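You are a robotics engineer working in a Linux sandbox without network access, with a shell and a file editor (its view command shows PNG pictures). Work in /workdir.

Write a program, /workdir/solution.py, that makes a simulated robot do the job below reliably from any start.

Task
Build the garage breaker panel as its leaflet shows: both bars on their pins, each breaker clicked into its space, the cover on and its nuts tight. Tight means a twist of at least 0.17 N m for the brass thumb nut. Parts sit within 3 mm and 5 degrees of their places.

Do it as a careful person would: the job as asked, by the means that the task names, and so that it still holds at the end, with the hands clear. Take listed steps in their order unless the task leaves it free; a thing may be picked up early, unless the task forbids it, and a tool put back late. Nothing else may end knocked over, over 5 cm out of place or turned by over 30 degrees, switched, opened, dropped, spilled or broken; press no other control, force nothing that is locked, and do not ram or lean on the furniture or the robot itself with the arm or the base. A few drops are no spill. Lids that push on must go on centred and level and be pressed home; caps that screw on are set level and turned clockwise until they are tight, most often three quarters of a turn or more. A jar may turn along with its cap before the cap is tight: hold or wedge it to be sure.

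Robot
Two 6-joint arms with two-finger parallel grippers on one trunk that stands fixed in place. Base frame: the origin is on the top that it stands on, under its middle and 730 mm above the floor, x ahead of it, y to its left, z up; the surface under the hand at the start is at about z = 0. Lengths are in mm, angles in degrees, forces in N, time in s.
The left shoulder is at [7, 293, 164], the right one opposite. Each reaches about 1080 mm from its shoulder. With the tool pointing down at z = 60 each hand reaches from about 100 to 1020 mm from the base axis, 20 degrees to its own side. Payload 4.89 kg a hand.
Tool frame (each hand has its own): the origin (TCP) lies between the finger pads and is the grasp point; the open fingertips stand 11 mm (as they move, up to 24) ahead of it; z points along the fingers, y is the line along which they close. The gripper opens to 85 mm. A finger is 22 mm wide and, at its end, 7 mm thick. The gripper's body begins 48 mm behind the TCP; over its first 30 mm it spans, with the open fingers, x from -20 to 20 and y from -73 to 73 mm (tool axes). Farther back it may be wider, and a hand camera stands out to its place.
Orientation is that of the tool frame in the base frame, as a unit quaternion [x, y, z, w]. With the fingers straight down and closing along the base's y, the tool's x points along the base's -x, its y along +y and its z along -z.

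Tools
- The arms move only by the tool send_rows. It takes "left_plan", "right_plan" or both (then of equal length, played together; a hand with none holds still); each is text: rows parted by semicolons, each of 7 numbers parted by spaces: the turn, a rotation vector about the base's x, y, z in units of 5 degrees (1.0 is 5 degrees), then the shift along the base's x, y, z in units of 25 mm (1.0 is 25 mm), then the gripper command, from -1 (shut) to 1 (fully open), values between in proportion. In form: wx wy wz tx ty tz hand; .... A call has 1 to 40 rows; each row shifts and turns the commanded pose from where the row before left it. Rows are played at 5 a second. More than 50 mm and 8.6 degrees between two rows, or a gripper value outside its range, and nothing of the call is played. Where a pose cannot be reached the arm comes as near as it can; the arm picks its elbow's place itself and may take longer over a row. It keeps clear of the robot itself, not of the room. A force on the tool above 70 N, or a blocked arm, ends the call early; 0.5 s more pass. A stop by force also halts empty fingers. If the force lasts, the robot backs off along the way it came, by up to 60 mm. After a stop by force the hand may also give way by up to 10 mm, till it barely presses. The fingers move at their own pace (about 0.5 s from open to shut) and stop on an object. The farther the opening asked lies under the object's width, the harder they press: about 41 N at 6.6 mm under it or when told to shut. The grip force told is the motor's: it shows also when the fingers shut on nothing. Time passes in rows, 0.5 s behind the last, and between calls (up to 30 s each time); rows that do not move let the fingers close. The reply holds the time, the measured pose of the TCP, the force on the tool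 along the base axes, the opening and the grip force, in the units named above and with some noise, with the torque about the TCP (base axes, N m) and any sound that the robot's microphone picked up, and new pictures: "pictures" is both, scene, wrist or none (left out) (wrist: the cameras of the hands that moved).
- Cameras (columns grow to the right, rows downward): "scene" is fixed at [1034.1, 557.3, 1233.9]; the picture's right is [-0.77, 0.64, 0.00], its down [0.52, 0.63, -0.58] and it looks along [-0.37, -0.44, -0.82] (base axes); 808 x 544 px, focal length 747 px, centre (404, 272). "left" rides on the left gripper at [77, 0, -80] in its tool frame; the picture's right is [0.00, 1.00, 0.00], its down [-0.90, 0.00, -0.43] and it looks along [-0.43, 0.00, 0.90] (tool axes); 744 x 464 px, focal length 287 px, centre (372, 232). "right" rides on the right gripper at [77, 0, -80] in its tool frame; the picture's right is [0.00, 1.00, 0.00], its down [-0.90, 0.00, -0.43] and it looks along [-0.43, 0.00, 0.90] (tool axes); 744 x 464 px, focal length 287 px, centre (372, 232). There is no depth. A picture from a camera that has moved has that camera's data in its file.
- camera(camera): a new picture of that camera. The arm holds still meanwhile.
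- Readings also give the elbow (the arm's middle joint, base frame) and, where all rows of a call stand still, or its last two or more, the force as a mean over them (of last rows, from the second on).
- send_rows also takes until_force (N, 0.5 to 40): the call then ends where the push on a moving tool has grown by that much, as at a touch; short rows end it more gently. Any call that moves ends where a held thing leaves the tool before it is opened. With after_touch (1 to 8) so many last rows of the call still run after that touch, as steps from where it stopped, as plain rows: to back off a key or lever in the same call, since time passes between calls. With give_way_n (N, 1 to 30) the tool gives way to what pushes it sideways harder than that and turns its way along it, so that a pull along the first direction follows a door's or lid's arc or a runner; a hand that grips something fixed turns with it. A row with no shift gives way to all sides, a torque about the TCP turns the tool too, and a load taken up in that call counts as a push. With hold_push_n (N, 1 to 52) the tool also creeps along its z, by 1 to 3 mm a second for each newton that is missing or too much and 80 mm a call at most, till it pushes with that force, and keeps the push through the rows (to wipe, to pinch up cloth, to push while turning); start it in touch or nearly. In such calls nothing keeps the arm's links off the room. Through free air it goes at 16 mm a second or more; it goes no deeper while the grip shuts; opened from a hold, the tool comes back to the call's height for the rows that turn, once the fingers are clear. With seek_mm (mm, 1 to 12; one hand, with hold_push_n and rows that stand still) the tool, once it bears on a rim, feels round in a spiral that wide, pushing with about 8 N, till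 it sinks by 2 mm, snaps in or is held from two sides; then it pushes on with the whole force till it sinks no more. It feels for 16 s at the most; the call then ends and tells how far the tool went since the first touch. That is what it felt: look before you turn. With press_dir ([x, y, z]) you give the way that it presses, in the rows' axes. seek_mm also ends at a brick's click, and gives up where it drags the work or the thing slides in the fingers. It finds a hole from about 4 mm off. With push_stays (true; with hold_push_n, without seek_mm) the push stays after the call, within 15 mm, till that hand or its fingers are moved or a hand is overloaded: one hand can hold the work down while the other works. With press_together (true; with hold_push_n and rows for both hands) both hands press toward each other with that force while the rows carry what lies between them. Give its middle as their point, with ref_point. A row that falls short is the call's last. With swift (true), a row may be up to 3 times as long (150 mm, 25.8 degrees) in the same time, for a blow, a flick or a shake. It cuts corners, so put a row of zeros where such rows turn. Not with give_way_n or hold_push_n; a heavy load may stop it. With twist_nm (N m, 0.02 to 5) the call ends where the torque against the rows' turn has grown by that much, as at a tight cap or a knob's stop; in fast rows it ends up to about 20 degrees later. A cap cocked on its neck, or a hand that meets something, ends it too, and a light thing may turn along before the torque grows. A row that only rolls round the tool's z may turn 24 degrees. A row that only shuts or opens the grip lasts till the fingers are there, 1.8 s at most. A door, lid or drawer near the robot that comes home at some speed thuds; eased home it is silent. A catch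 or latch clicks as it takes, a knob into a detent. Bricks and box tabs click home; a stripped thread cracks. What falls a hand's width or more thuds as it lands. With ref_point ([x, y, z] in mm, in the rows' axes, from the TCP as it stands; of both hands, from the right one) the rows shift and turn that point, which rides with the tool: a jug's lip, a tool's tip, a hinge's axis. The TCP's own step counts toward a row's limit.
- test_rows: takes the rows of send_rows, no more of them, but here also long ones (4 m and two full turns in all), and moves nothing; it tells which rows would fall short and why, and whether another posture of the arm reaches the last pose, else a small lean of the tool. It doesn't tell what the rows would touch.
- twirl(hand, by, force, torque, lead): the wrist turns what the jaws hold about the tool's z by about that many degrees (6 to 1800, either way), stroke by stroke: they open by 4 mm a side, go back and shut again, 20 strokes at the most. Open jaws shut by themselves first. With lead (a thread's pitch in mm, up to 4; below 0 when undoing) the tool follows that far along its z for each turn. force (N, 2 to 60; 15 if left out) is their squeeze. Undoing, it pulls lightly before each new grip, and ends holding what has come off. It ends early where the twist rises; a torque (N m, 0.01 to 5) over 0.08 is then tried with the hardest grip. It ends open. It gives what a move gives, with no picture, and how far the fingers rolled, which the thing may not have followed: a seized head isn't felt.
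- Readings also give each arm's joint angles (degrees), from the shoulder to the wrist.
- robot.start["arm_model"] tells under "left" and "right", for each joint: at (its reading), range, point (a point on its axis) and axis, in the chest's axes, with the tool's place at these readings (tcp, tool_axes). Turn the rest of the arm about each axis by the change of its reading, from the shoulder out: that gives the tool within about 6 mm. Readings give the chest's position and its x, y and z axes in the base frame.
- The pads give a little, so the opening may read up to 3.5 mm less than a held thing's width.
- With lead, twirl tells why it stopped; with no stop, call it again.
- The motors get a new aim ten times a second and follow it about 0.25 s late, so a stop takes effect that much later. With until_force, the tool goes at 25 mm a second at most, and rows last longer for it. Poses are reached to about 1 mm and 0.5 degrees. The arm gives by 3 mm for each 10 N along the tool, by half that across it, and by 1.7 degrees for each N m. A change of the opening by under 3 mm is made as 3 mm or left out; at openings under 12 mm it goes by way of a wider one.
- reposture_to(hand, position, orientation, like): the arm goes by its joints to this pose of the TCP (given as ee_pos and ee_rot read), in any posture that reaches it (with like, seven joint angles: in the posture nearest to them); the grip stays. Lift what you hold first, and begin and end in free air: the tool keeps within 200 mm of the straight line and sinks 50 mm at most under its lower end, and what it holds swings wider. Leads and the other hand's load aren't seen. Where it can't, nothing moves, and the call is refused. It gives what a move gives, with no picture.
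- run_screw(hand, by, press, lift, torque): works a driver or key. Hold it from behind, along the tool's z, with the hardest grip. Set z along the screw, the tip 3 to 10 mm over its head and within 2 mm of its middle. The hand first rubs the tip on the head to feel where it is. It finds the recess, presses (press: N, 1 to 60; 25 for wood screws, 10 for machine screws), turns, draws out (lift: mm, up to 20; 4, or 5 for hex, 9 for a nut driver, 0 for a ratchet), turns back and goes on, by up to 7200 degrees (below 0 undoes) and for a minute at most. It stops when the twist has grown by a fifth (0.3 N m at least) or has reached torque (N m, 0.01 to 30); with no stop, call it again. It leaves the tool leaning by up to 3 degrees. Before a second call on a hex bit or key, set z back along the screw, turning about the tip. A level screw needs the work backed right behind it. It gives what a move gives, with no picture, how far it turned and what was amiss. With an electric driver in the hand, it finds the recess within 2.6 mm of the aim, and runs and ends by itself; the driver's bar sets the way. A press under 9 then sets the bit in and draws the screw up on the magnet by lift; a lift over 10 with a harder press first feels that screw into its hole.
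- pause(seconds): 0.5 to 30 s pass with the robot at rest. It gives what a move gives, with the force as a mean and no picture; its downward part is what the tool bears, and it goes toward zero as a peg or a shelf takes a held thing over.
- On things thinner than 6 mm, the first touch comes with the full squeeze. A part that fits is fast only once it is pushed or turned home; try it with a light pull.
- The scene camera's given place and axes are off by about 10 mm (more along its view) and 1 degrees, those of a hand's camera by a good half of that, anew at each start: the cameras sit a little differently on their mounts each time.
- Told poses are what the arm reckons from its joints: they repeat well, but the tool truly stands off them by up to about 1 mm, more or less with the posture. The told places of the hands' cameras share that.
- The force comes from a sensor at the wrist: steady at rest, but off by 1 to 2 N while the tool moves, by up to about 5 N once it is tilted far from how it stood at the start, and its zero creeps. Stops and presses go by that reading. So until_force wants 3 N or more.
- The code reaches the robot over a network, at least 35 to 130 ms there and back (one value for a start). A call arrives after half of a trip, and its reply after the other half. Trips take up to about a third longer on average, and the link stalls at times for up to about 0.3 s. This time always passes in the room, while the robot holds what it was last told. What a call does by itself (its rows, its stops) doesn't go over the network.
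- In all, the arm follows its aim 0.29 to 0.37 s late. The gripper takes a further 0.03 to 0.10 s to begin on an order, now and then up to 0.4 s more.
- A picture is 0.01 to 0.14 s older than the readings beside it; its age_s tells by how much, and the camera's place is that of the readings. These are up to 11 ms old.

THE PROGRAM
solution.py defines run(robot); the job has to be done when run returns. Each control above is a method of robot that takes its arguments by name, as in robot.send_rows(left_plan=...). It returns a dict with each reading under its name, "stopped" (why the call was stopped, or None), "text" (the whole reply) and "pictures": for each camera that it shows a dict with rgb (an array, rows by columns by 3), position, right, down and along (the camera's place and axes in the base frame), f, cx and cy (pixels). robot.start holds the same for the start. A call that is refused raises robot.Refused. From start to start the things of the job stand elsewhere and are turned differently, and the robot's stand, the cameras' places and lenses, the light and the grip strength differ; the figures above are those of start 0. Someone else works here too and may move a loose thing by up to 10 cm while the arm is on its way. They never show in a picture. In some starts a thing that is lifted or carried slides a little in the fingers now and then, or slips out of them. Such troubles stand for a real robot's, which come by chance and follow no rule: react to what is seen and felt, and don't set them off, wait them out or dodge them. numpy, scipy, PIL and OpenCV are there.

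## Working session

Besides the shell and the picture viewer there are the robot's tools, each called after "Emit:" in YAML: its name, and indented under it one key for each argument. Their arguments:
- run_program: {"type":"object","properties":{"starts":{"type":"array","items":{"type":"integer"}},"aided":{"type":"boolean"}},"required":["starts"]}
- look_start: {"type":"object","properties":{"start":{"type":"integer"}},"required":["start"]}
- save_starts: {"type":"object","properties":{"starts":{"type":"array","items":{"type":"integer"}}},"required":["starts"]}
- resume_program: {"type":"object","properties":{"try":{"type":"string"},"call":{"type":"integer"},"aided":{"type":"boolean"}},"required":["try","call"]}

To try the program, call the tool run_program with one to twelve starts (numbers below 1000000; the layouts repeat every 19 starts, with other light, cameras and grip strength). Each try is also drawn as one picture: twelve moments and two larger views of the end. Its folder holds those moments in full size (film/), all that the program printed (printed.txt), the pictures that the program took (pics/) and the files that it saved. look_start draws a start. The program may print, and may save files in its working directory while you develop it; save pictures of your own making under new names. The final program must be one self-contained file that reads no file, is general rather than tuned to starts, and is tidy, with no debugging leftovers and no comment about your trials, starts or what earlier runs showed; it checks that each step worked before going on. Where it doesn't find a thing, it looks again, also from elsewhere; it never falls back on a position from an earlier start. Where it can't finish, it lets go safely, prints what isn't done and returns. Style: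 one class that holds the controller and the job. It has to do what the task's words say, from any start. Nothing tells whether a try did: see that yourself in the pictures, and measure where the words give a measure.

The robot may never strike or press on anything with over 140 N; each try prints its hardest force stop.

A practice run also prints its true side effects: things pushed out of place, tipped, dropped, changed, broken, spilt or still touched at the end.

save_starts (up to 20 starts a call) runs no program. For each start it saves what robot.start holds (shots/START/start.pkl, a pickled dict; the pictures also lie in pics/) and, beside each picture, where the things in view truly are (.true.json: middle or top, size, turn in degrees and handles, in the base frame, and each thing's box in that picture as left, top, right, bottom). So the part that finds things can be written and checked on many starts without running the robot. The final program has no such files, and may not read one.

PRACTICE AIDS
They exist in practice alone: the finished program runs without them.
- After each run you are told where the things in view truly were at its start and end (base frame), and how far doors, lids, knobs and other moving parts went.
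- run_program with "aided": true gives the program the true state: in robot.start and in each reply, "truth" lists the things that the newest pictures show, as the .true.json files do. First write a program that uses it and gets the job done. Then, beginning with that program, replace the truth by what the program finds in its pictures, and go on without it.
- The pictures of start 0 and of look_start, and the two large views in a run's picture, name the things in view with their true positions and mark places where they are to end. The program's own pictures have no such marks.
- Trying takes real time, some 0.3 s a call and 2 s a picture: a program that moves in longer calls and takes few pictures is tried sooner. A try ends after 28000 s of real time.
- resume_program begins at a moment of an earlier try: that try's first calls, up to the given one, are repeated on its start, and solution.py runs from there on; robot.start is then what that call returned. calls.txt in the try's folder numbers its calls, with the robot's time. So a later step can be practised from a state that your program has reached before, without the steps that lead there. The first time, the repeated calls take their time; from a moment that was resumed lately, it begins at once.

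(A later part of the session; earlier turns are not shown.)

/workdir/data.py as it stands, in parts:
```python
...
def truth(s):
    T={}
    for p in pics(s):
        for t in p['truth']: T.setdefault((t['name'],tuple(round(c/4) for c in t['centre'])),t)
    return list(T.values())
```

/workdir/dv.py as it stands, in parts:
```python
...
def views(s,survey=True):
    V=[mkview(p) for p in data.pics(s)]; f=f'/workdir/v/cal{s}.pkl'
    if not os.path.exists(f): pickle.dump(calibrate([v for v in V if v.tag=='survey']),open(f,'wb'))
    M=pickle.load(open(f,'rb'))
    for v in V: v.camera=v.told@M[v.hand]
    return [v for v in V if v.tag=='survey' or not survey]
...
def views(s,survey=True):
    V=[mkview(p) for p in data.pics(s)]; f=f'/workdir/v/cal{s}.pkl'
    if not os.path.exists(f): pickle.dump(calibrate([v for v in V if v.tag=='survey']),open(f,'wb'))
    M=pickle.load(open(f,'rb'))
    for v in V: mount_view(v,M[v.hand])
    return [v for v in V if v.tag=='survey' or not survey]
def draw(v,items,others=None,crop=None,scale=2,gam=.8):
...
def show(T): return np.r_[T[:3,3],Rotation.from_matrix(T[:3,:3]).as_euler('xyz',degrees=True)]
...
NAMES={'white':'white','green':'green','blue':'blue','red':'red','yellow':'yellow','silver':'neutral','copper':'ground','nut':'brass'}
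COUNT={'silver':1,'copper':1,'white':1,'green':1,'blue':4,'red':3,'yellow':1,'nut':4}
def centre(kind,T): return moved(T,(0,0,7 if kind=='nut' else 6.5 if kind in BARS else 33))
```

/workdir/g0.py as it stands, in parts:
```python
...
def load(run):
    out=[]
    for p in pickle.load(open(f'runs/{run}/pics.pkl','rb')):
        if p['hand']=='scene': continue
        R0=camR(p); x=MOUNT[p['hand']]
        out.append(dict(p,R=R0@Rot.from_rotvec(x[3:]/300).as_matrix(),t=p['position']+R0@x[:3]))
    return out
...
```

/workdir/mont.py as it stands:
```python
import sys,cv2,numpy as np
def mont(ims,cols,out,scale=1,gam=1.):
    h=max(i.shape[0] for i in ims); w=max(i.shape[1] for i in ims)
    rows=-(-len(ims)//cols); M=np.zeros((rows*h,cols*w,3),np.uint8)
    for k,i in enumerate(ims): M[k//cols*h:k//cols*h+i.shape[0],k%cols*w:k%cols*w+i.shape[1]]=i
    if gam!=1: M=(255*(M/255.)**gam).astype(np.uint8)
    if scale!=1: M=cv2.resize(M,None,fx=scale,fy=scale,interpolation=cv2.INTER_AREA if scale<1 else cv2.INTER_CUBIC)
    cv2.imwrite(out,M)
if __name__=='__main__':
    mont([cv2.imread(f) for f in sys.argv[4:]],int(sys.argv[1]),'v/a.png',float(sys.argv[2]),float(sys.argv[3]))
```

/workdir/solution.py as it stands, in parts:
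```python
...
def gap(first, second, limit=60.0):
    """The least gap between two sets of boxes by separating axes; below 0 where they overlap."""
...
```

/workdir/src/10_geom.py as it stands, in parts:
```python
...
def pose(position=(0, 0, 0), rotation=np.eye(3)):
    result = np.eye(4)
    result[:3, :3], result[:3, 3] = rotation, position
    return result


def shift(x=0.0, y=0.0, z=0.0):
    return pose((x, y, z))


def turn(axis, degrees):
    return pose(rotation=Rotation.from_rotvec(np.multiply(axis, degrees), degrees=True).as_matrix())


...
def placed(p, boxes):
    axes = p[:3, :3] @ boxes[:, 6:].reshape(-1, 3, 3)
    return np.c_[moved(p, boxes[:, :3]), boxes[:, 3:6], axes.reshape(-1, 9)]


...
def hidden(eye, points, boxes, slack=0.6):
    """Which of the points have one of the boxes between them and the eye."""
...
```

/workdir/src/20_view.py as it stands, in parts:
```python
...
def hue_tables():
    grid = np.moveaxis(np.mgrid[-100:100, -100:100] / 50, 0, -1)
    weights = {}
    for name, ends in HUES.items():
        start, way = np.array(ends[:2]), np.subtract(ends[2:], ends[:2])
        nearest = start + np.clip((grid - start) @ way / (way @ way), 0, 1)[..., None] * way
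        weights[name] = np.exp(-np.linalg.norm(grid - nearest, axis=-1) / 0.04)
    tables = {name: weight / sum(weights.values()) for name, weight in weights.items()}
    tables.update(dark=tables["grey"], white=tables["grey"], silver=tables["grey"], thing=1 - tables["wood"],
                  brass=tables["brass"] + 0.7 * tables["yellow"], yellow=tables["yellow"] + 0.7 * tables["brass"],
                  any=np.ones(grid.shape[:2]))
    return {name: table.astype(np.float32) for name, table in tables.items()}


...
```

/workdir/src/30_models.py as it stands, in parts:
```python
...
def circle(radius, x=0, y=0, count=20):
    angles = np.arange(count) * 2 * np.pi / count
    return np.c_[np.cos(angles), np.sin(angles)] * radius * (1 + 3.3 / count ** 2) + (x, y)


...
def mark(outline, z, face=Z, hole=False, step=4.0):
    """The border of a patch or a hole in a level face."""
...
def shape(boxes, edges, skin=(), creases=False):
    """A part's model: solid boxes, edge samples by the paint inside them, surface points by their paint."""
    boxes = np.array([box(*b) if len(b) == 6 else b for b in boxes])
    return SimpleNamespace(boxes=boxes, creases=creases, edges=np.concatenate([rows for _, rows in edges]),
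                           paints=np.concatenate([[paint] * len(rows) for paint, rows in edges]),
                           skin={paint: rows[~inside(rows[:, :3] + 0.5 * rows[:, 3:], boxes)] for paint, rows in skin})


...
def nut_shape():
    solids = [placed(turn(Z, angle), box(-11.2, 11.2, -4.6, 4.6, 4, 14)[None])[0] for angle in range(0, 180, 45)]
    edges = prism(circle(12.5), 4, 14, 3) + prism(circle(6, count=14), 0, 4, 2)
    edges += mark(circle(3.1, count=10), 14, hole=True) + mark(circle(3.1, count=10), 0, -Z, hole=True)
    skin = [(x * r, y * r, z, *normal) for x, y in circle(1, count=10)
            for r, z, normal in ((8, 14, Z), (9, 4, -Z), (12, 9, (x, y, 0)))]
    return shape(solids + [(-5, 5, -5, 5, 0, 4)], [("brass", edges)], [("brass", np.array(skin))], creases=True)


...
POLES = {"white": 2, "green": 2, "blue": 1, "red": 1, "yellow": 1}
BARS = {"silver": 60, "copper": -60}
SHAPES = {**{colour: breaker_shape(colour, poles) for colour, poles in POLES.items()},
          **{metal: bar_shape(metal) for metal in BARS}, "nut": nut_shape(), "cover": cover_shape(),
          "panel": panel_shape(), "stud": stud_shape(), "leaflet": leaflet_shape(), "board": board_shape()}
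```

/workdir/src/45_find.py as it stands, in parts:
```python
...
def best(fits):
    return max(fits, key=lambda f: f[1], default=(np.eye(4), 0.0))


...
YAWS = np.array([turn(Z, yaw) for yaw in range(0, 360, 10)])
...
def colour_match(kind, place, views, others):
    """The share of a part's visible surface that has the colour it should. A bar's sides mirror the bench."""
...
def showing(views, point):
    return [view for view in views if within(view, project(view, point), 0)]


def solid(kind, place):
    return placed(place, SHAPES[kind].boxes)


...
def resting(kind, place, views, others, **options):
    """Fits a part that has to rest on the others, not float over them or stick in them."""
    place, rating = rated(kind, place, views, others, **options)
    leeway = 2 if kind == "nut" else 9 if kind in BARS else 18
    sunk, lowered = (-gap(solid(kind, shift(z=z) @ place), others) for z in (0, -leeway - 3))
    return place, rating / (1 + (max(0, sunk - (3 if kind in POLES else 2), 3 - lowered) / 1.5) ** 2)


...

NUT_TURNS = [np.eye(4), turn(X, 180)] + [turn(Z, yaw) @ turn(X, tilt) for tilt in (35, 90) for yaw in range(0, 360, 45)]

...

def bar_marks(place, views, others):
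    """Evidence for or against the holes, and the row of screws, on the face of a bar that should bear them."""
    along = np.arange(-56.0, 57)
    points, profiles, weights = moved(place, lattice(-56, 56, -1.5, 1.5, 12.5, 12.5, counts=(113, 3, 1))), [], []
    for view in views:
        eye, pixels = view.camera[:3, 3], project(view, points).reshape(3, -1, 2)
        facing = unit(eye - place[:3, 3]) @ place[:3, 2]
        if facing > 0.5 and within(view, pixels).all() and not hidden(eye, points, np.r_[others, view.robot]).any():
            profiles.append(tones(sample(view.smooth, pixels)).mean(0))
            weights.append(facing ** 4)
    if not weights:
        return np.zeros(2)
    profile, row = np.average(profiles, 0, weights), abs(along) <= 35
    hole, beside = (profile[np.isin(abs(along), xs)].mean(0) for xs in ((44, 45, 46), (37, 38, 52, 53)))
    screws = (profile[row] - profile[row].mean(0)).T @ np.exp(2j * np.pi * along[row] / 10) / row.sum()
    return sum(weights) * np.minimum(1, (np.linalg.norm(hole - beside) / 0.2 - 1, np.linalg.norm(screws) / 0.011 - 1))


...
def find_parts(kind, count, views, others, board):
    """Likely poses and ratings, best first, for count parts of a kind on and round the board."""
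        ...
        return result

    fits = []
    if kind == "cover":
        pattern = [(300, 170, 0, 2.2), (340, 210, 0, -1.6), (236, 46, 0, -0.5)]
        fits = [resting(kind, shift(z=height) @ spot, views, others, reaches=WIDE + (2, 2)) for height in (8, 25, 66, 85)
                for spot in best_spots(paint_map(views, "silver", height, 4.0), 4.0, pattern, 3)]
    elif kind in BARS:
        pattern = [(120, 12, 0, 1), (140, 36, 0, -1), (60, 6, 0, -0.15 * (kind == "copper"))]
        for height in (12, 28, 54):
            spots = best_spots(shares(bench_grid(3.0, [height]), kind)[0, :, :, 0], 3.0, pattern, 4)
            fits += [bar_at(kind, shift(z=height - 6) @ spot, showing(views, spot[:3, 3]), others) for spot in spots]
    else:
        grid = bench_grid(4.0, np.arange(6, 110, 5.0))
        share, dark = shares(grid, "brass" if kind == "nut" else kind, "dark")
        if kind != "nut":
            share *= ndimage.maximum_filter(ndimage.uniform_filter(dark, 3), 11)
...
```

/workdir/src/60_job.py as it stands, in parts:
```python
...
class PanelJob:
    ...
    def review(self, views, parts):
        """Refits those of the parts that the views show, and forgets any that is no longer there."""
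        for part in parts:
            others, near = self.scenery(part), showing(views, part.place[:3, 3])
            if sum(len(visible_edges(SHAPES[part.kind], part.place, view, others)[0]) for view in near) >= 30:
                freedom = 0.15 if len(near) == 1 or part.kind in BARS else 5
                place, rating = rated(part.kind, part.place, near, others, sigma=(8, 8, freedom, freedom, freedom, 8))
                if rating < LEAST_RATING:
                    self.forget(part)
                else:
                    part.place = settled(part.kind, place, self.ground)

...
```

```bash
cd /workdir; cat > /tmp/t.py <<'E'
from dv import *
import dv
r0=dv.resting
def rest2(kind, place, views, others, **options):
    p0=place; P,r=r0(kind,place,views,others,**options)
    place, q = fit(SHAPES[kind], place, views, others, **options); c=colour_match(kind, place, views, others)
    apart = gap(solid(kind, place), others)
    if TT is None or np.linalg.norm(centre(kind,place)-TT)<25: print('   ',show(p0),'->',show(place),'q %.2f c %.2f apart %.1f r %.2f'%(q,c,apart,r))
    return P,r
dv.resting=rest2
for s,kind in ((6,'silver'),(17,'silver'),(9,'white')):
    J=pickle.load(open(f'v/job{s}.pkl','rb')); V=views(s);V=[v for k,v in enumerate(V) if k not in (3,9)]
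    TT=[t for t in data.truth(s) if t['name'].startswith(NAMES[kind])][0]['centre']; print(s,kind,TT)
    if kind=='silver':TT=None
    order=["cover", *POLES, *BARS, "nut"]
    things=np.concatenate([J['room'],placed(J['panel'],SHAPES['panel'].boxes)]+[solid(p.kind,p.place) for p in J['loose'] if order.index(p.kind)<order.index(kind)])
    F=find_parts(kind,COUNT[kind],V,np.concatenate([J['ground'][:2],things]),J['board'])
rows=[]
dv.resting=r0
for s in (2,7,12,5):
    J=pickle.load(open(f'v/job{s}.pkl','rb')); V=views(s,False)
    things=np.concatenate([J['ground'][:2],J['room'],placed(J['panel'],SHAPES['panel'].boxes)]+[solid(p.kind,p.place) for p in J['loose'] if p.kind!='nut'])
    W=views(s);W=[v for k,v in enumerate(W) if k not in (3,9)]
    F=find_parts('nut',4,W,things,J['board']); T,q=F[3]; print(s,show(T),q,fit(SHAPES['nut'],T,showing(W,T[:3,3]),things)[1],gap(solid('nut',T),things)); c=centre('nut',T)
    V=sorted(showing(W,c),key=lambda v:np.linalg.norm(v.camera[:3,3]-c))[:6]
    rows.append(np.hstack([draw(v,[(SHAPES['nut'],T)]*(k%2),crop=(c,120),scale=5) for k,v in enumerate(V)]+[np.zeros((240,240,3),np.uint8)]*(6-len(V))))
cv2.imwrite('v/a.png',np.vstack(rows))
E
python - < /tmp/t.py
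```

```text
6 silver [520.0, 274.0, 26.0]
    [ 417.63 -547.89   -0.      0.      0.    177.  ] -> [ 405.94 -542.1     8.85    0.04   -2.49  177.77] q 0.14 c 0.71 apart 6.2 r 0.10
    [620.5 -90.5   0.    0.    0.   90. ] -> [620.5 -90.5   0.    0.    0.   90. ] q 0.00 c 0.00 apart 0.0 r 0.00
    [ 617.5 -225.5    0.     0.     0.    90. ] -> [ 617.5 -225.5    0.     0.     0.    90. ] q 0.00 c 0.19 apart 0.0 r 0.00
    [ 619.68 -131.9     0.      0.      0.     87.  ] -> [ 619.68 -131.9     0.      0.      0.     87.  ] q 0.00 c 0.00 apart 0.0 r 0.00
    [ 599.5 -111.5   16.     0.     0.    90. ] -> [ 602.99 -113.32   -7.96   -0.     -0.05   89.75] q 0.71 c 0.00 apart -8.0 r 0.00
    [599.5 -69.5  16.    0.    0.   90. ] -> [603.2  -75.06  -7.94  -0.03  -0.25  89.65] q 0.59 c 0.00 apart -8.2 r 0.00
    [599.5  65.5  16.    0.    0.   90. ] -> [603.82  71.52   3.41  -1.45  -0.73  89.68] q 0.32 c 0.96 apart -10.6 r 0.01
    [ 599.5 -153.5   16.     0.     0.    90. ] -> [ 602.72 -156.06   -7.87   -0.      0.21   89.67] q 0.71 c 0.00 apart -8.1 r 0.00
    [365.01  -4.4   42.     0.     0.    87.  ] -> [358.36  -5.55  50.9   -0.11   0.    88.36] q 0.23 c 0.97 apart -1.8 r 0.14
    [362.81 -46.34  42.     0.     0.    87.  ] -> [357.34 -42.59  50.77  -0.13  -0.31  88.35] q 0.21 c 0.96 apart -1.8 r 0.13
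    [367.2   37.55  42.     0.     0.    87.  ] -> [359.75  38.81  47.2   -0.05   4.47  88.21] q 0.13 c 0.93 apart -1.8 r 0.07
    [363.6  -88.44  42.     0.     0.    87.  ] -> [357.98 -89.66  46.51  -0.09   5.58  85.9 ] q 0.13 c 0.93 apart -2.4 r 0.10
17 silver [445.0, -302.0, 26.0]
    [358.47 200.48   0.     0.     0.    84.  ] -> [355.5  195.05   1.55   0.16   8.42  81.35] q 0.00 c 0.41 apart -7.3 r 0.00
    [352.82 146.77   0.     0.     0.    84.  ] -> [352.82 146.77   0.     0.     0.    84.  ] q 0.00 c 0.00 apart 0.0 r 0.00
    [346.24  84.12   0.     0.     0.    84.  ] -> [346.24  84.12   0.     0.     0.    84.  ] q 0.00 c 0.00 apart 0.0 r 0.00
    [ 188.5 -105.5    0.     0.     0.    90. ] -> [ 171.18 -111.21    0.78   -0.2     0.55   85.09] q 0.19 c 0.72 apart 0.2 r 0.14
    [361.   52.4  16.    0.    0.   84. ] -> [357.68  50.65  -6.93   0.     0.12  84.48] q 0.74 c 0.74 apart -7.1 r 0.04
    [367.27 112.07  16.     0.     0.    84.  ] -> [363.66 112.28  -7.08   0.01   0.2   84.44] q 0.74 c 0.00 apart -7.3 r 0.00
    [356.61  10.63  16.     0.     0.    84.  ] -> [353.9   12.21  -6.73   0.14  -0.14  84.48] q 0.58 c 0.92 apart -6.9 r 0.05
    [ 443.5 -303.5   16.     0.     0.    90. ] -> [ 444.4  -302.31   19.3     0.5    -0.32   89.99] q 0.37 c 0.79 apart 7.0 r 0.29
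    [590.5  20.5  42.    0.    0.   90. ] -> [606.12  22.13  18.72  -0.33   0.79  89.31] q 0.26 c 0.90 apart -5.6 r 0.03
    [590.5 -21.5  42.    0.    0.   90. ] -> [605.7  -15.61  19.09  -0.26  -1.33  90.57] q 0.23 c 0.91 apart -6.0 r 0.03
    [360.2  188.23  42.     0.     0.    84.  ] -> [361.16 186.43  54.29  -0.49   1.12  84.97] q 0.19 c 0.86 apart 5.6 r 0.04
    [336.36 -38.52  42.     0.     0.    84.  ] -> [340.32 -36.89  47.96  -0.13   5.57  83.64] q 0.18 c 0.94 apart 2.1 r 0.17
9 white [792.0, -240.0, 31.0]
    [ 761.93 -250.47   27.02  -10.54  -85.96 -149.47] -> [ 761.84 -250.17   26.87   -4.43  -85.77 -156.  ] q 0.48 c 0.71 apart -4.6 r 0.16
    [ 761.35 -250.92   28.44  -27.5   -87.06 -132.21] -> [ 761.85 -250.18   26.86   -4.5   -85.76 -155.93] q 0.48 c 0.71 apart -4.6 r 0.16
2 [760.94 203.3    1.83  44.3    6.43  88.11] 0.11858744063050833 0.35991369697776515 -3.615340406265773
7 [ 703.57 -262.14    9.1    89.99   -2.94   82.69] 0.17508725413629203 0.2546798204161337 -2.3230811631665915
12 [708.13 124.31   2.89  39.53  29.49  63.41] 0.17221480620846924 0.3789842329295682 -2.9169360504804445
5 [805.62  90.23   2.97  36.57 -17.92 115.79] 0.32324298336832324 0.37643088628019994 -1.73920863460269
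```

View /workdir/v/a.png

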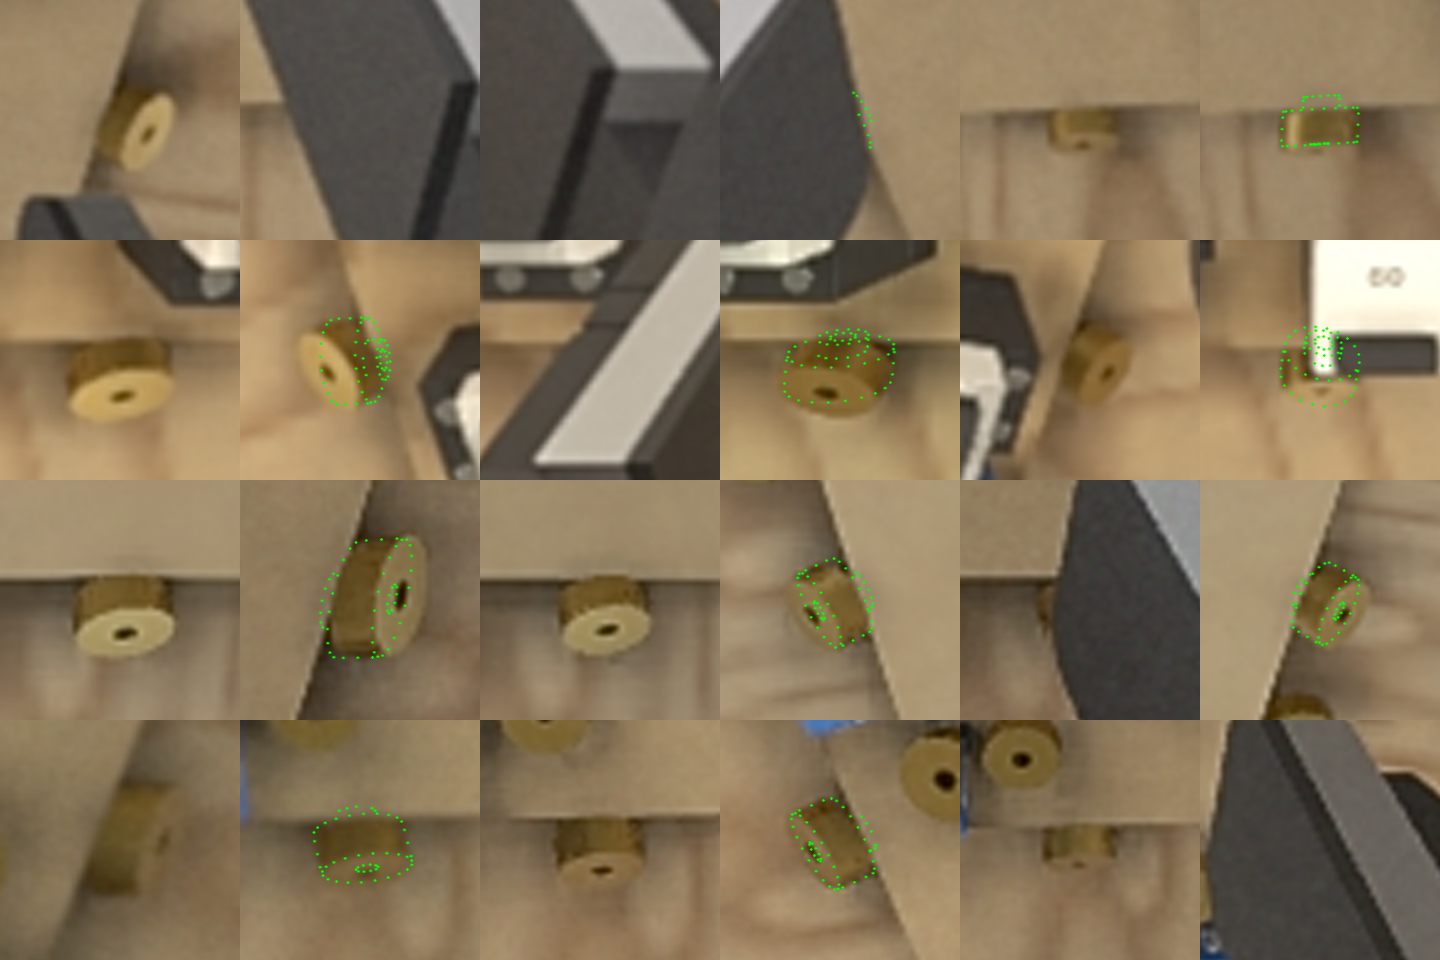

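```bash
cd /workdir; python - <<'E'
f='src/45_find.py'; s=open(f).read()
s=s.replace('''pattern = [(120, 12, 0, 1), (140, 36, 0, -1), (60, 6, 0, -0.15 * (kind == "copper"))]''','''pattern = [(120, 12, 0, 2.2), (140, 36, 0, -1), (170, 12, 0, -1.7)]''')
s=s.replace('''    return place, rating / (1 + (max(0, sunk - (3 if kind in POLES else 2), 3 - lowered) / 1.5) ** 2)''','''    return place, rating / (1 + (max(0, sunk - 2.5) / (4 if kind in POLES else 2)) ** 2 + (max(0, 3 - lowered) / 1.5) ** 2)''')
s=s.replace("for tilt in (35, 90) for","for tilt in (35, 60, 90) for")
open(f,'w').write(s)
f='src/20_view.py'; s=open(f).read()
s=s.replace('''                  any=np.ones(grid.shape[:2]))''','''                  glossy=0.45 + 0.55 * (tables["brass"] + 0.7 * tables["yellow"]), any=np.ones(grid.shape[:2]))''')
open(f,'w').write(s)
f='src/30_models.py'; s=open(f).read()
s=s.replace('''[("brass", edges)], [("brass", np.array(skin))]''','''[("glossy", edges)], [("brass", np.array(skin))]''')
open(f,'w').write(s)
E
cat > /tmp/t.py <<'E'
from dv import *
rows=[]
for s in (2,7,12,5,10,13):
    J=pickle.load(open(f'v/job{s}.pkl','rb')); V=views(s,False)
    things=np.concatenate([J['ground'][:2],J['room'],placed(J['panel'],SHAPES['panel'].boxes)]+[solid(p.kind,p.place) for p in J['loose'] if p.kind!='nut'])
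    W=views(s);W=[v for k,v in enumerate(W) if k not in (3,9)]
    F=find_parts('nut',4,W,things,J['board']); T,q=F[3]; print(s,show(T),'tilt %.0f'%np.degrees(np.arccos(T[2,2])),np.round([f[1] for f in F[:6]],2),gap(solid('nut',T),things)); c=centre('nut',T)
    V=sorted([v for v in showing(W,c) if not hidden(v.camera[:3,3],c[None],v.robot)[0]],key=lambda v:np.linalg.norm(v.camera[:3,3]-c))[:6]
    rows.append(np.hstack([draw(v,[(SHAPES['nut'],T)],crop=(c,120),scale=5) for k,v in enumerate(V)]+[np.zeros((240,240,3),np.uint8)]*(6-len(V))))
cv2.imwrite('v/a.png',np.vstack(rows[:4]))
E
python - < /tmp/t.py
```

```text
2 [761.15 203.63   1.58  44.01   2.1   91.7 ] tilt 44 [0.42 0.39 0.38 0.18 0.08 0.05] -3.4861587555470237
7 [ 712.58 -262.16   -1.85    9.13    8.34    7.14] tilt 12 [0.45 0.43 0.37 0.18 0.   0.  ] -3.3557666240235733
12 [708.82 124.26   2.63  45.98   5.05  91.73] tilt 46 [0.45 0.45 0.44 0.2  0.05 0.02] -3.0288616681067424
5 [805.88  90.32   2.94  39.52  -2.25  95.87] tilt 40 [0.45 0.42 0.4  0.27 0.09 0.05] -1.280247173812441
10 [820.86 164.38  -1.03   1.73   2.06  -1.03] tilt 3 [0.48 0.47 0.46 0.37 0.11 0.07] -1.36156927240431
13 [719.86 203.92  -0.93   0.73   2.67  -1.3 ] tilt 3 [0.44 0.44 0.42 0.38 0.12 0.11] -1.2260819999536352
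```

View /workdir/v/a.png

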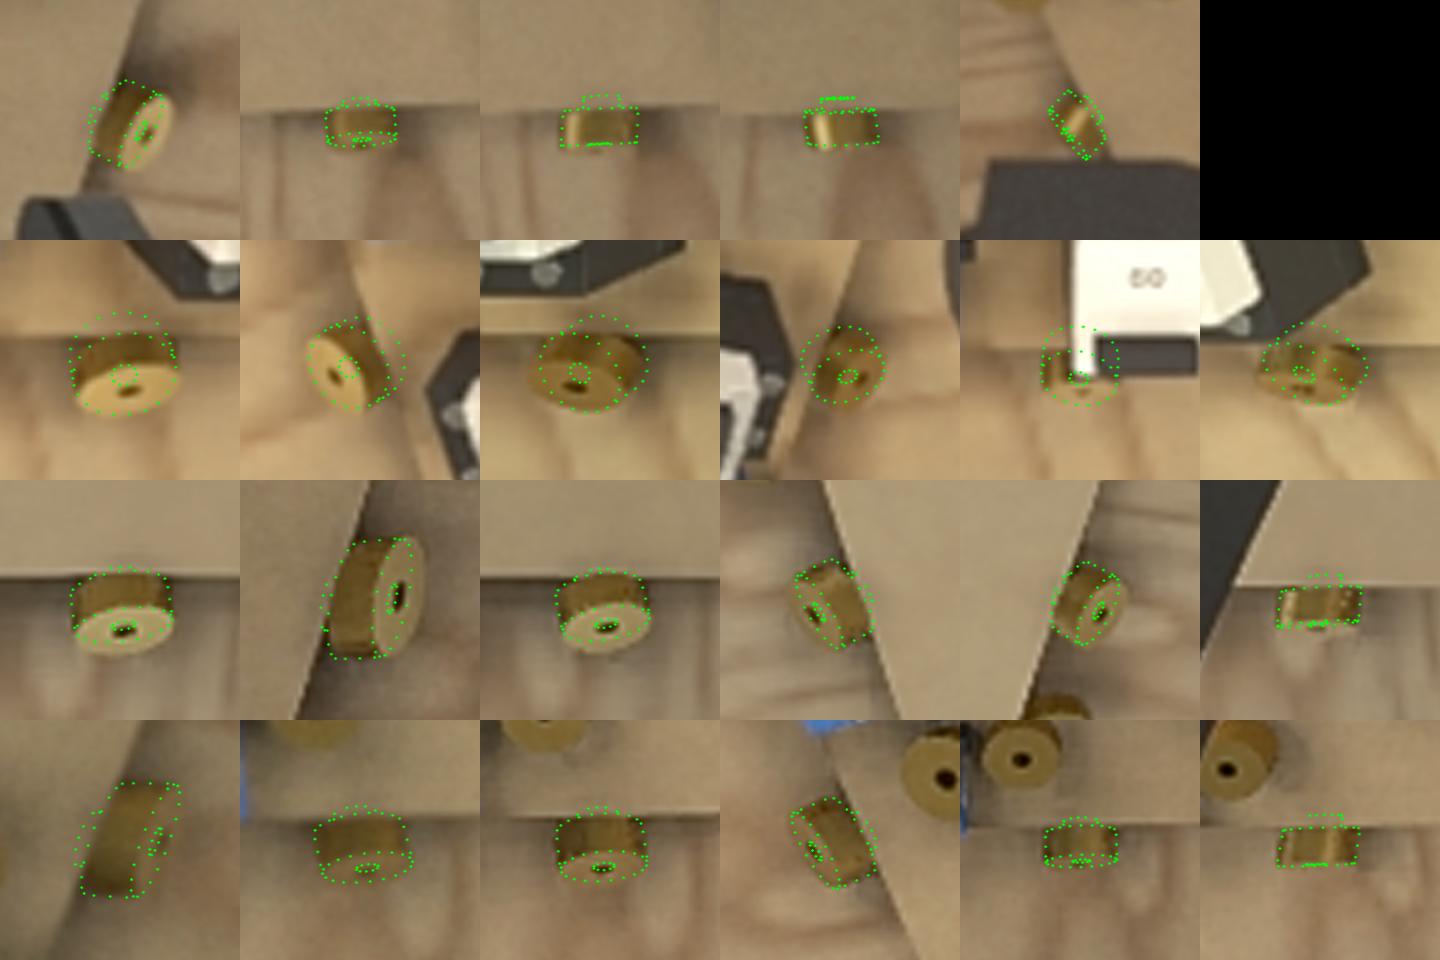

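```bash
cd /workdir; python - <<'E'
f='src/45_find.py'; s=open(f).read()
a=s.index('NUT_TURNS ='); b=s.index('def bar_marks(')
s=s[:a]+'''NUT_TURNS = [np.eye(4), turn(X, 180)] + [yaw @ turn(X, tilt) for tilt in (32, 60, 90, 148) for yaw in YAWS[::4]]


def nut_at(seed, views, others):
    level = (20, 20, 20, 0.2, 0.2, 20)
    rough = [fit(SHAPES["nut"], pose(seed) @ rest @ shift(z=-9), views[::-2], others, (5, 4), level) for rest in NUT_TURNS]
    return best(resting("nut", place, views, others, reaches=(4, 3, 2, 2), sigma=level)
                for place, _ in rough[:2] + sorted(rough[2:], key=lambda f: -f[1])[:6])


'''+s[b:]
open(f,'w').write(s)
f='src/30_models.py'; s=open(f).read()
s=s.replace("mark(circle(3.1, count=10), 14, hole=True) + mark(circle(3.1, count=10), 0, -Z, hole=True)","mark(circle(3.1, count=24), 14, hole=True) + mark(circle(3.1, count=24), 0, -Z, hole=True)")
open(f,'w').write(s)
f='src/60_job.py'; s=open(f).read()
s=s.replace("freedom = 0.15 if len(near) == 1 or part.kind in BARS else 5","freedom = 5 if len(near) > 1 and part.kind in POLES else 0.2")
open(f,'w').write(s)
E
sed -i 's/(2,7,12,5,10,13)/(2,7,12,5,10,13,1,6,8,11,15,18)/; s/print(s,show(T),/print(s,[round(np.degrees(np.arccos(f[0][2,2]))) for f in F[:4]],show(T),/' /tmp/t.py; time python - < /tmp/t.py
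```

```text
2 [0, 0, 0, 32] [763.23 205.04   0.65  32.06   0.01  87.07] tilt 32 [0.4  0.37 0.36 0.13 0.04 0.04] -2.0068455074532494
7 [0, 0, 90, 0] [ 714.94 -263.89   -2.06    0.01    0.03    4.76] tilt 0 [0.42 0.4  0.32 0.17 0.   0.  ] -2.062170081017797
12 [0, 0, 0, 90] [704.15 126.76   9.91  90.01  -0.    84.22] tilt 90 [0.43 0.43 0.42 0.18 0.05 0.02] -1.2899116397867942
5 [0, 0, 0, 32] [808.23  90.14   2.37  32.07  -0.    94.68] tilt 32 [0.42 0.39 0.38 0.15 0.05 0.04] -0.2889192369183604
10 [0, 0, 0, 0] [821.14 164.03  -0.89   0.01   0.02   3.49] tilt 0 [0.44 0.43 0.42 0.34 0.05 0.03] -0.8893568216988825
13 [0, 0, 0, 0] [720.48 203.77  -0.95   0.     0.04   3.03] tilt 0 [0.43 0.43 0.42 0.38 0.13 0.04] -0.9569077868002154
1 [0, 0, 0, 32] [ 766.   -140.98    2.1    32.02   -0.01   78.  ] tilt 32 [0.39 0.38 0.37 0.29 0.06 0.02] -0.5535269437708763
6 [0, 0, 0, 180] [ 169.72  -93.52   12.95 -179.99    0.04   -4.65] tilt 180 [0.53 0.47 0.47 0.38 0.05 0.04] -1.0556147813119736
8 [0, 0, 0, 32] [ 695.61 -100.17    2.32   32.02    0.     95.79] tilt 32 [0.43 0.42 0.38 0.28 0.01 0.01] -0.3323472909981007
11 [0, 0, 0, 90] [ 719.27 -110.84   11.27   90.01   -0.    -88.65] tilt 90 [0.47 0.43 0.41 0.35 0.06 0.05] 0.0719689246632953
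15 [0, 0, 0, 90] [716.71 124.71  10.75  89.99   0.01 -97.41] tilt 90 [0.4  0.39 0.36 0.28 0.05 0.04] -0.45133314691400983
18 [0, 180, 0, 90] [724.55  91.6   10.31  89.99  -0.    94.85] tilt 90 [0.38 0.33 0.31 0.31 0.07 0.04] -0.8915859722491746
real	0m52.550s
user	1m3.482s
sys	0m1.838s
```

```bash
cd /workdir; cat > /tmp/t.py <<'E'
from dv import *
for s in range(19):
    print(s,[(t['centre'],t['foot_top_z'],t.get('size'),t['yaw']) for t in data.truth(s) if t['name'].startswith('brass') and t['foot_top_z'] not in ([12.,26.],[0.,14.])])
rows=[]
for s,c in ((2,(765,204,9)),(7,(713,-263,9)),(12,(712,125,9)),(5,(811,90,9)),(1,(769,-141,9))):
    c=np.array(c,float);V=views(s,False)
    V=sorted([v for v in showing(V,c) if not hidden(v.camera[:3,3],c[None],v.robot)[0]],key=lambda v:np.linalg.norm(v.camera[:3,3]-c))[:5]
    print([ (v.camera[:3,3]-c).round() for v in V])
    rows.append(np.hstack([draw(v,[],crop=(c,140),scale=np.linalg.norm(v.camera[:3,3]-c)/40) for k,v in enumerate(V)]+[np.zeros((280,280,3),np.uint8)]*(5-len(V))))
cv2.imwrite('v/a.png',np.vstack(rows))
E
python - < /tmp/t.py
```

```text
0 []
1 [([770.0, -141.0, 9.0], [-5.0, 24.0], [25.0, 25.0, 14.0], 99.0)]
2 []
3 []
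4 []
5 [([811.0, 90.0, 9.0], [-6.0, 25.0], [25.0, 25.0, 14.0], -147.0)]
6 []
7 [([714.0, -264.0, 9.0], [-5.0, 24.0], [25.0, 25.0, 14.0], 165.0)]
8 []
9 []
10 []
11 [([708.0, -110.0, 12.0], [-5.0, 28.0], [25.0, 25.0, 14.0], 92.0)]
12 [([714.0, 124.0, 9.0], [-6.0, 25.0], [25.0, 25.0, 14.0], -63.0)]
13 []
14 []
15 []
16 []
17 []
18 []
[array([ -14., -104.,  200.]), array([ -18., -191.,  201.]), array([ -91., -221.,  265.]), array([ -86., -238.,  265.]), array([-133.,   93.,  408.])]
[array([ -8.,   0., 195.]), array([-79.,   4., 282.]), array([-78.,  21., 281.]), array([-147., -120.,  337.]), array([-79., -26., 413.])]
[array([-46.,   4., 186.]), array([ -85., -110.,  196.]), array([-139.,  -51.,  344.]), array([-185.,  -93.,  391.]), array([-155.,  -90.,  407.])]
[array([-65., -13., 198.]), array([ -94., -309.,  249.]), array([-282.,  -64.,  375.]), array([-253., -118.,  391.]), array([-254.,  -57.,  404.])]
[array([-22., -17., 222.]), array([ -20., -126.,  270.]), array([ -10., -155.,  270.]), array([-238.,  107.,  388.]), array([-143., -153.,  419.])]
```

View /workdir/v/a.png

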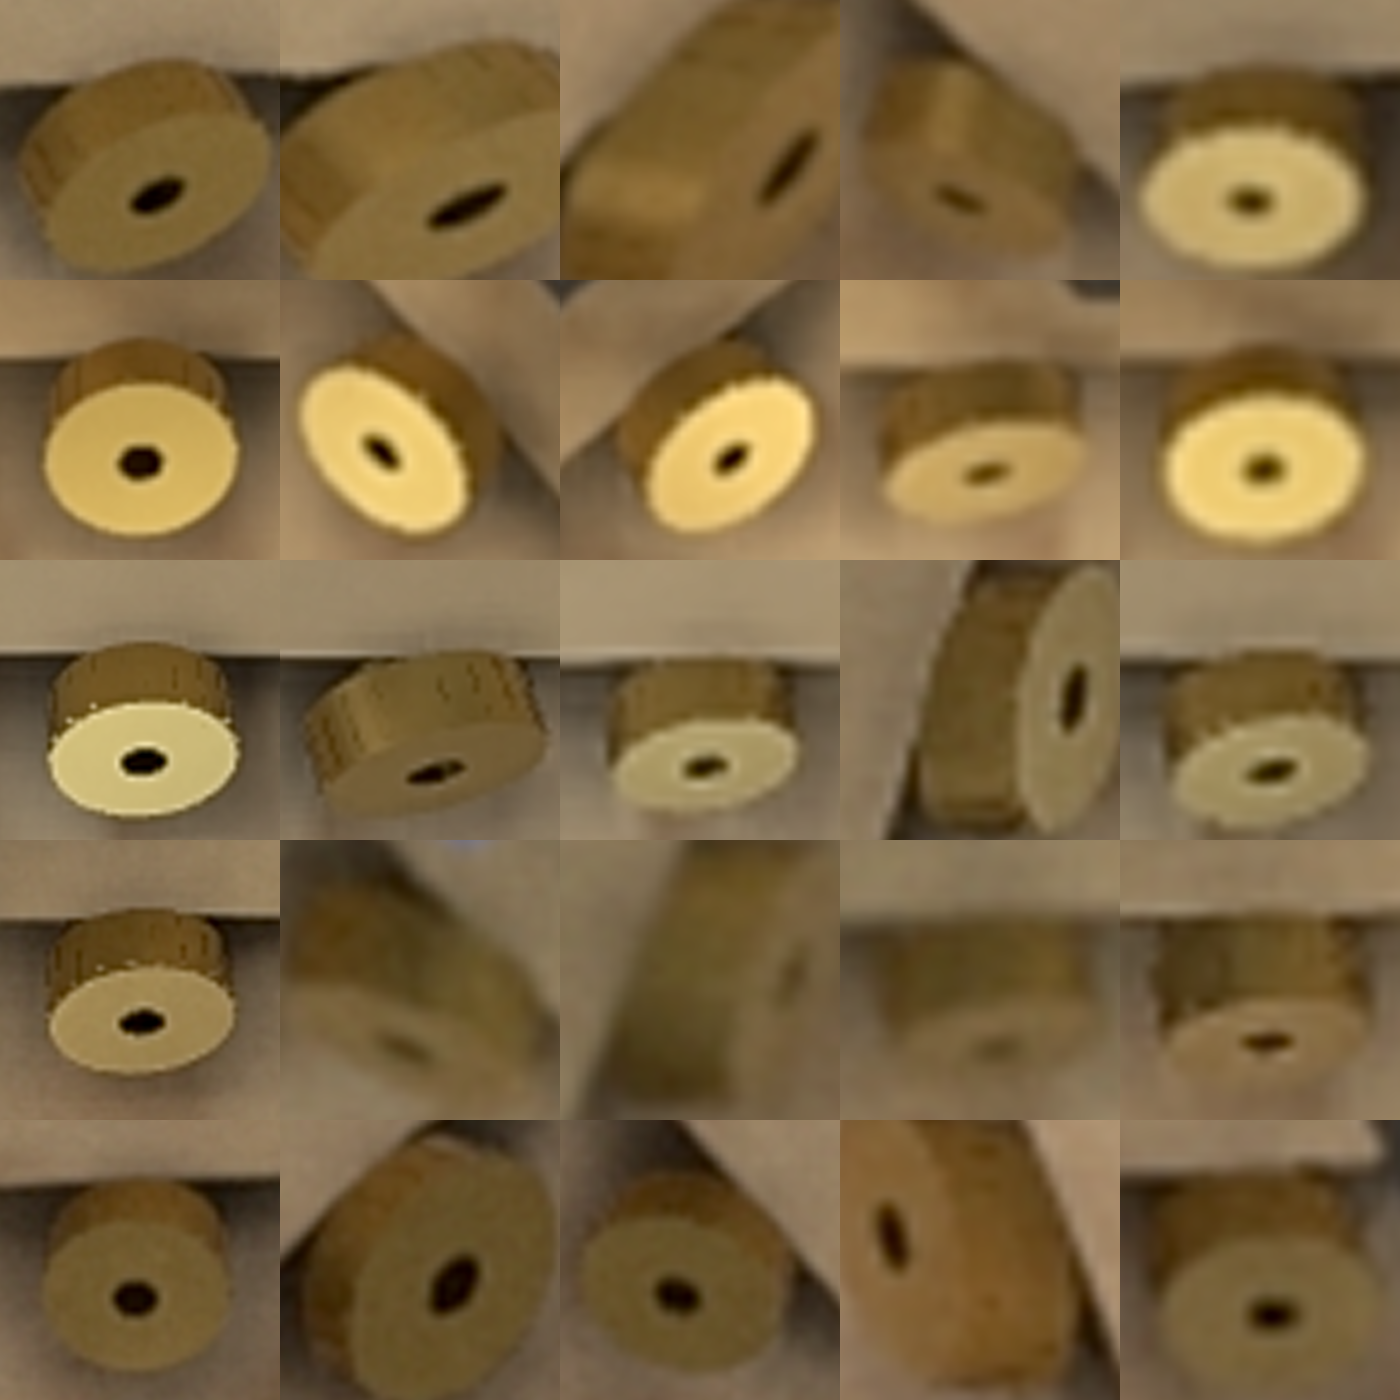

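```bash
cd /workdir; cat > /tmp/t.py <<'E'
from dv import *
rows=[]
for s,c in ((7,(714,-264,9)),(12,(714,124,9)),(5,(811,90,9)),(1,(770,-141,9))):
    c=np.array(c,float);V=views(s,False); J=pickle.load(open(f'v/job{s}.pkl','rb'))
    things=np.concatenate([J['ground'][:2]]+[solid(p.kind,p.place) for p in J['loose'] if p.kind!='nut'])
    W=views(s);W=showing([v for k,v in enumerate(W) if k not in (3,9)],c)
    T0=pose(c)@turn(Z,90)@turn(X,37)@shift(z=-7)
    for VV in (showing(V,c),W):
      for sg in (.2,20):
        T,q=fit(SHAPES['nut'],T0,VV,things,(4,3,2,2),(20,20,20,sg,sg,20)); print(s,len(VV),centre('nut',T),'tilt %.0f'%np.degrees(np.arccos(T[2,2])),'q %.2f c %.2f gap %.1f'%(q,colour_match('nut',T,VV,things),gap(solid('nut',T),things)))
    V=sorted([v for v in showing(V,c) if not hidden(v.camera[:3,3],c[None],v.robot)[0]],key=lambda v:np.linalg.norm(v.camera[:3,3]-c))[:5]
    rows.append(np.hstack([draw(v,[(SHAPES['nut'],T0),(SHAPES['board'],J['board'])],crop=(c,140),scale=np.linalg.norm(v.camera[:3,3]-c)/55) for k,v in enumerate(V)]+[np.zeros((280,280,3),np.uint8)]*(5-len(V))))
cv2.imwrite('v/a.png',np.vstack(rows))
E
python - < /tmp/t.py
```

```text
7 15 [ 714.03 -263.38    8.59] tilt 37 q 0.33 c 0.78 gap -0.5
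7 15 [ 714.26 -263.28    8.61] tilt 35 q 0.34 c 0.72 gap -0.4
7 11 [ 713.73 -263.7     8.66] tilt 37 q 0.29 c 0.69 gap -0.5
7 11 [ 713.81 -263.76    8.56] tilt 36 q 0.29 c 0.67 gap -0.7
12 15 [714.9  124.87   9.03] tilt 37 q 0.34 c 0.64 gap -0.1
12 15 [714.89 124.88   9.02] tilt 37 q 0.34 c 0.64 gap -0.2
12 11 [715.35 124.67   8.45] tilt 37 q 0.32 c 0.55 gap -0.7
12 11 [713.54 124.45   7.44] tilt 48 q 0.32 c 0.68 gap -2.9
5 16 [811.1   89.82   8.44] tilt 37 q 0.30 c 0.70 gap -0.7
5 16 [811.27  89.78   8.44] tilt 36 q 0.30 c 0.67 gap -0.6
5 12 [810.64  90.38   8.74] tilt 37 q 0.30 c 0.67 gap -0.4
5 12 [810.02  90.41   8.75] tilt 40 q 0.30 c 0.86 gap -1.3
1 17 [ 769.23 -141.27    8.35] tilt 37 q 0.33 c 0.87 gap -0.8
1 17 [ 769.84 -141.36    8.2 ] tilt 30 q 0.36 c 0.86 gap -0.6
1 12 [ 769.06 -141.76    7.67] tilt 37 q 0.30 c 0.88 gap -1.5
1 12 [ 769.81 -141.77    8.06] tilt 30 q 0.33 c 0.86 gap -1.1
```

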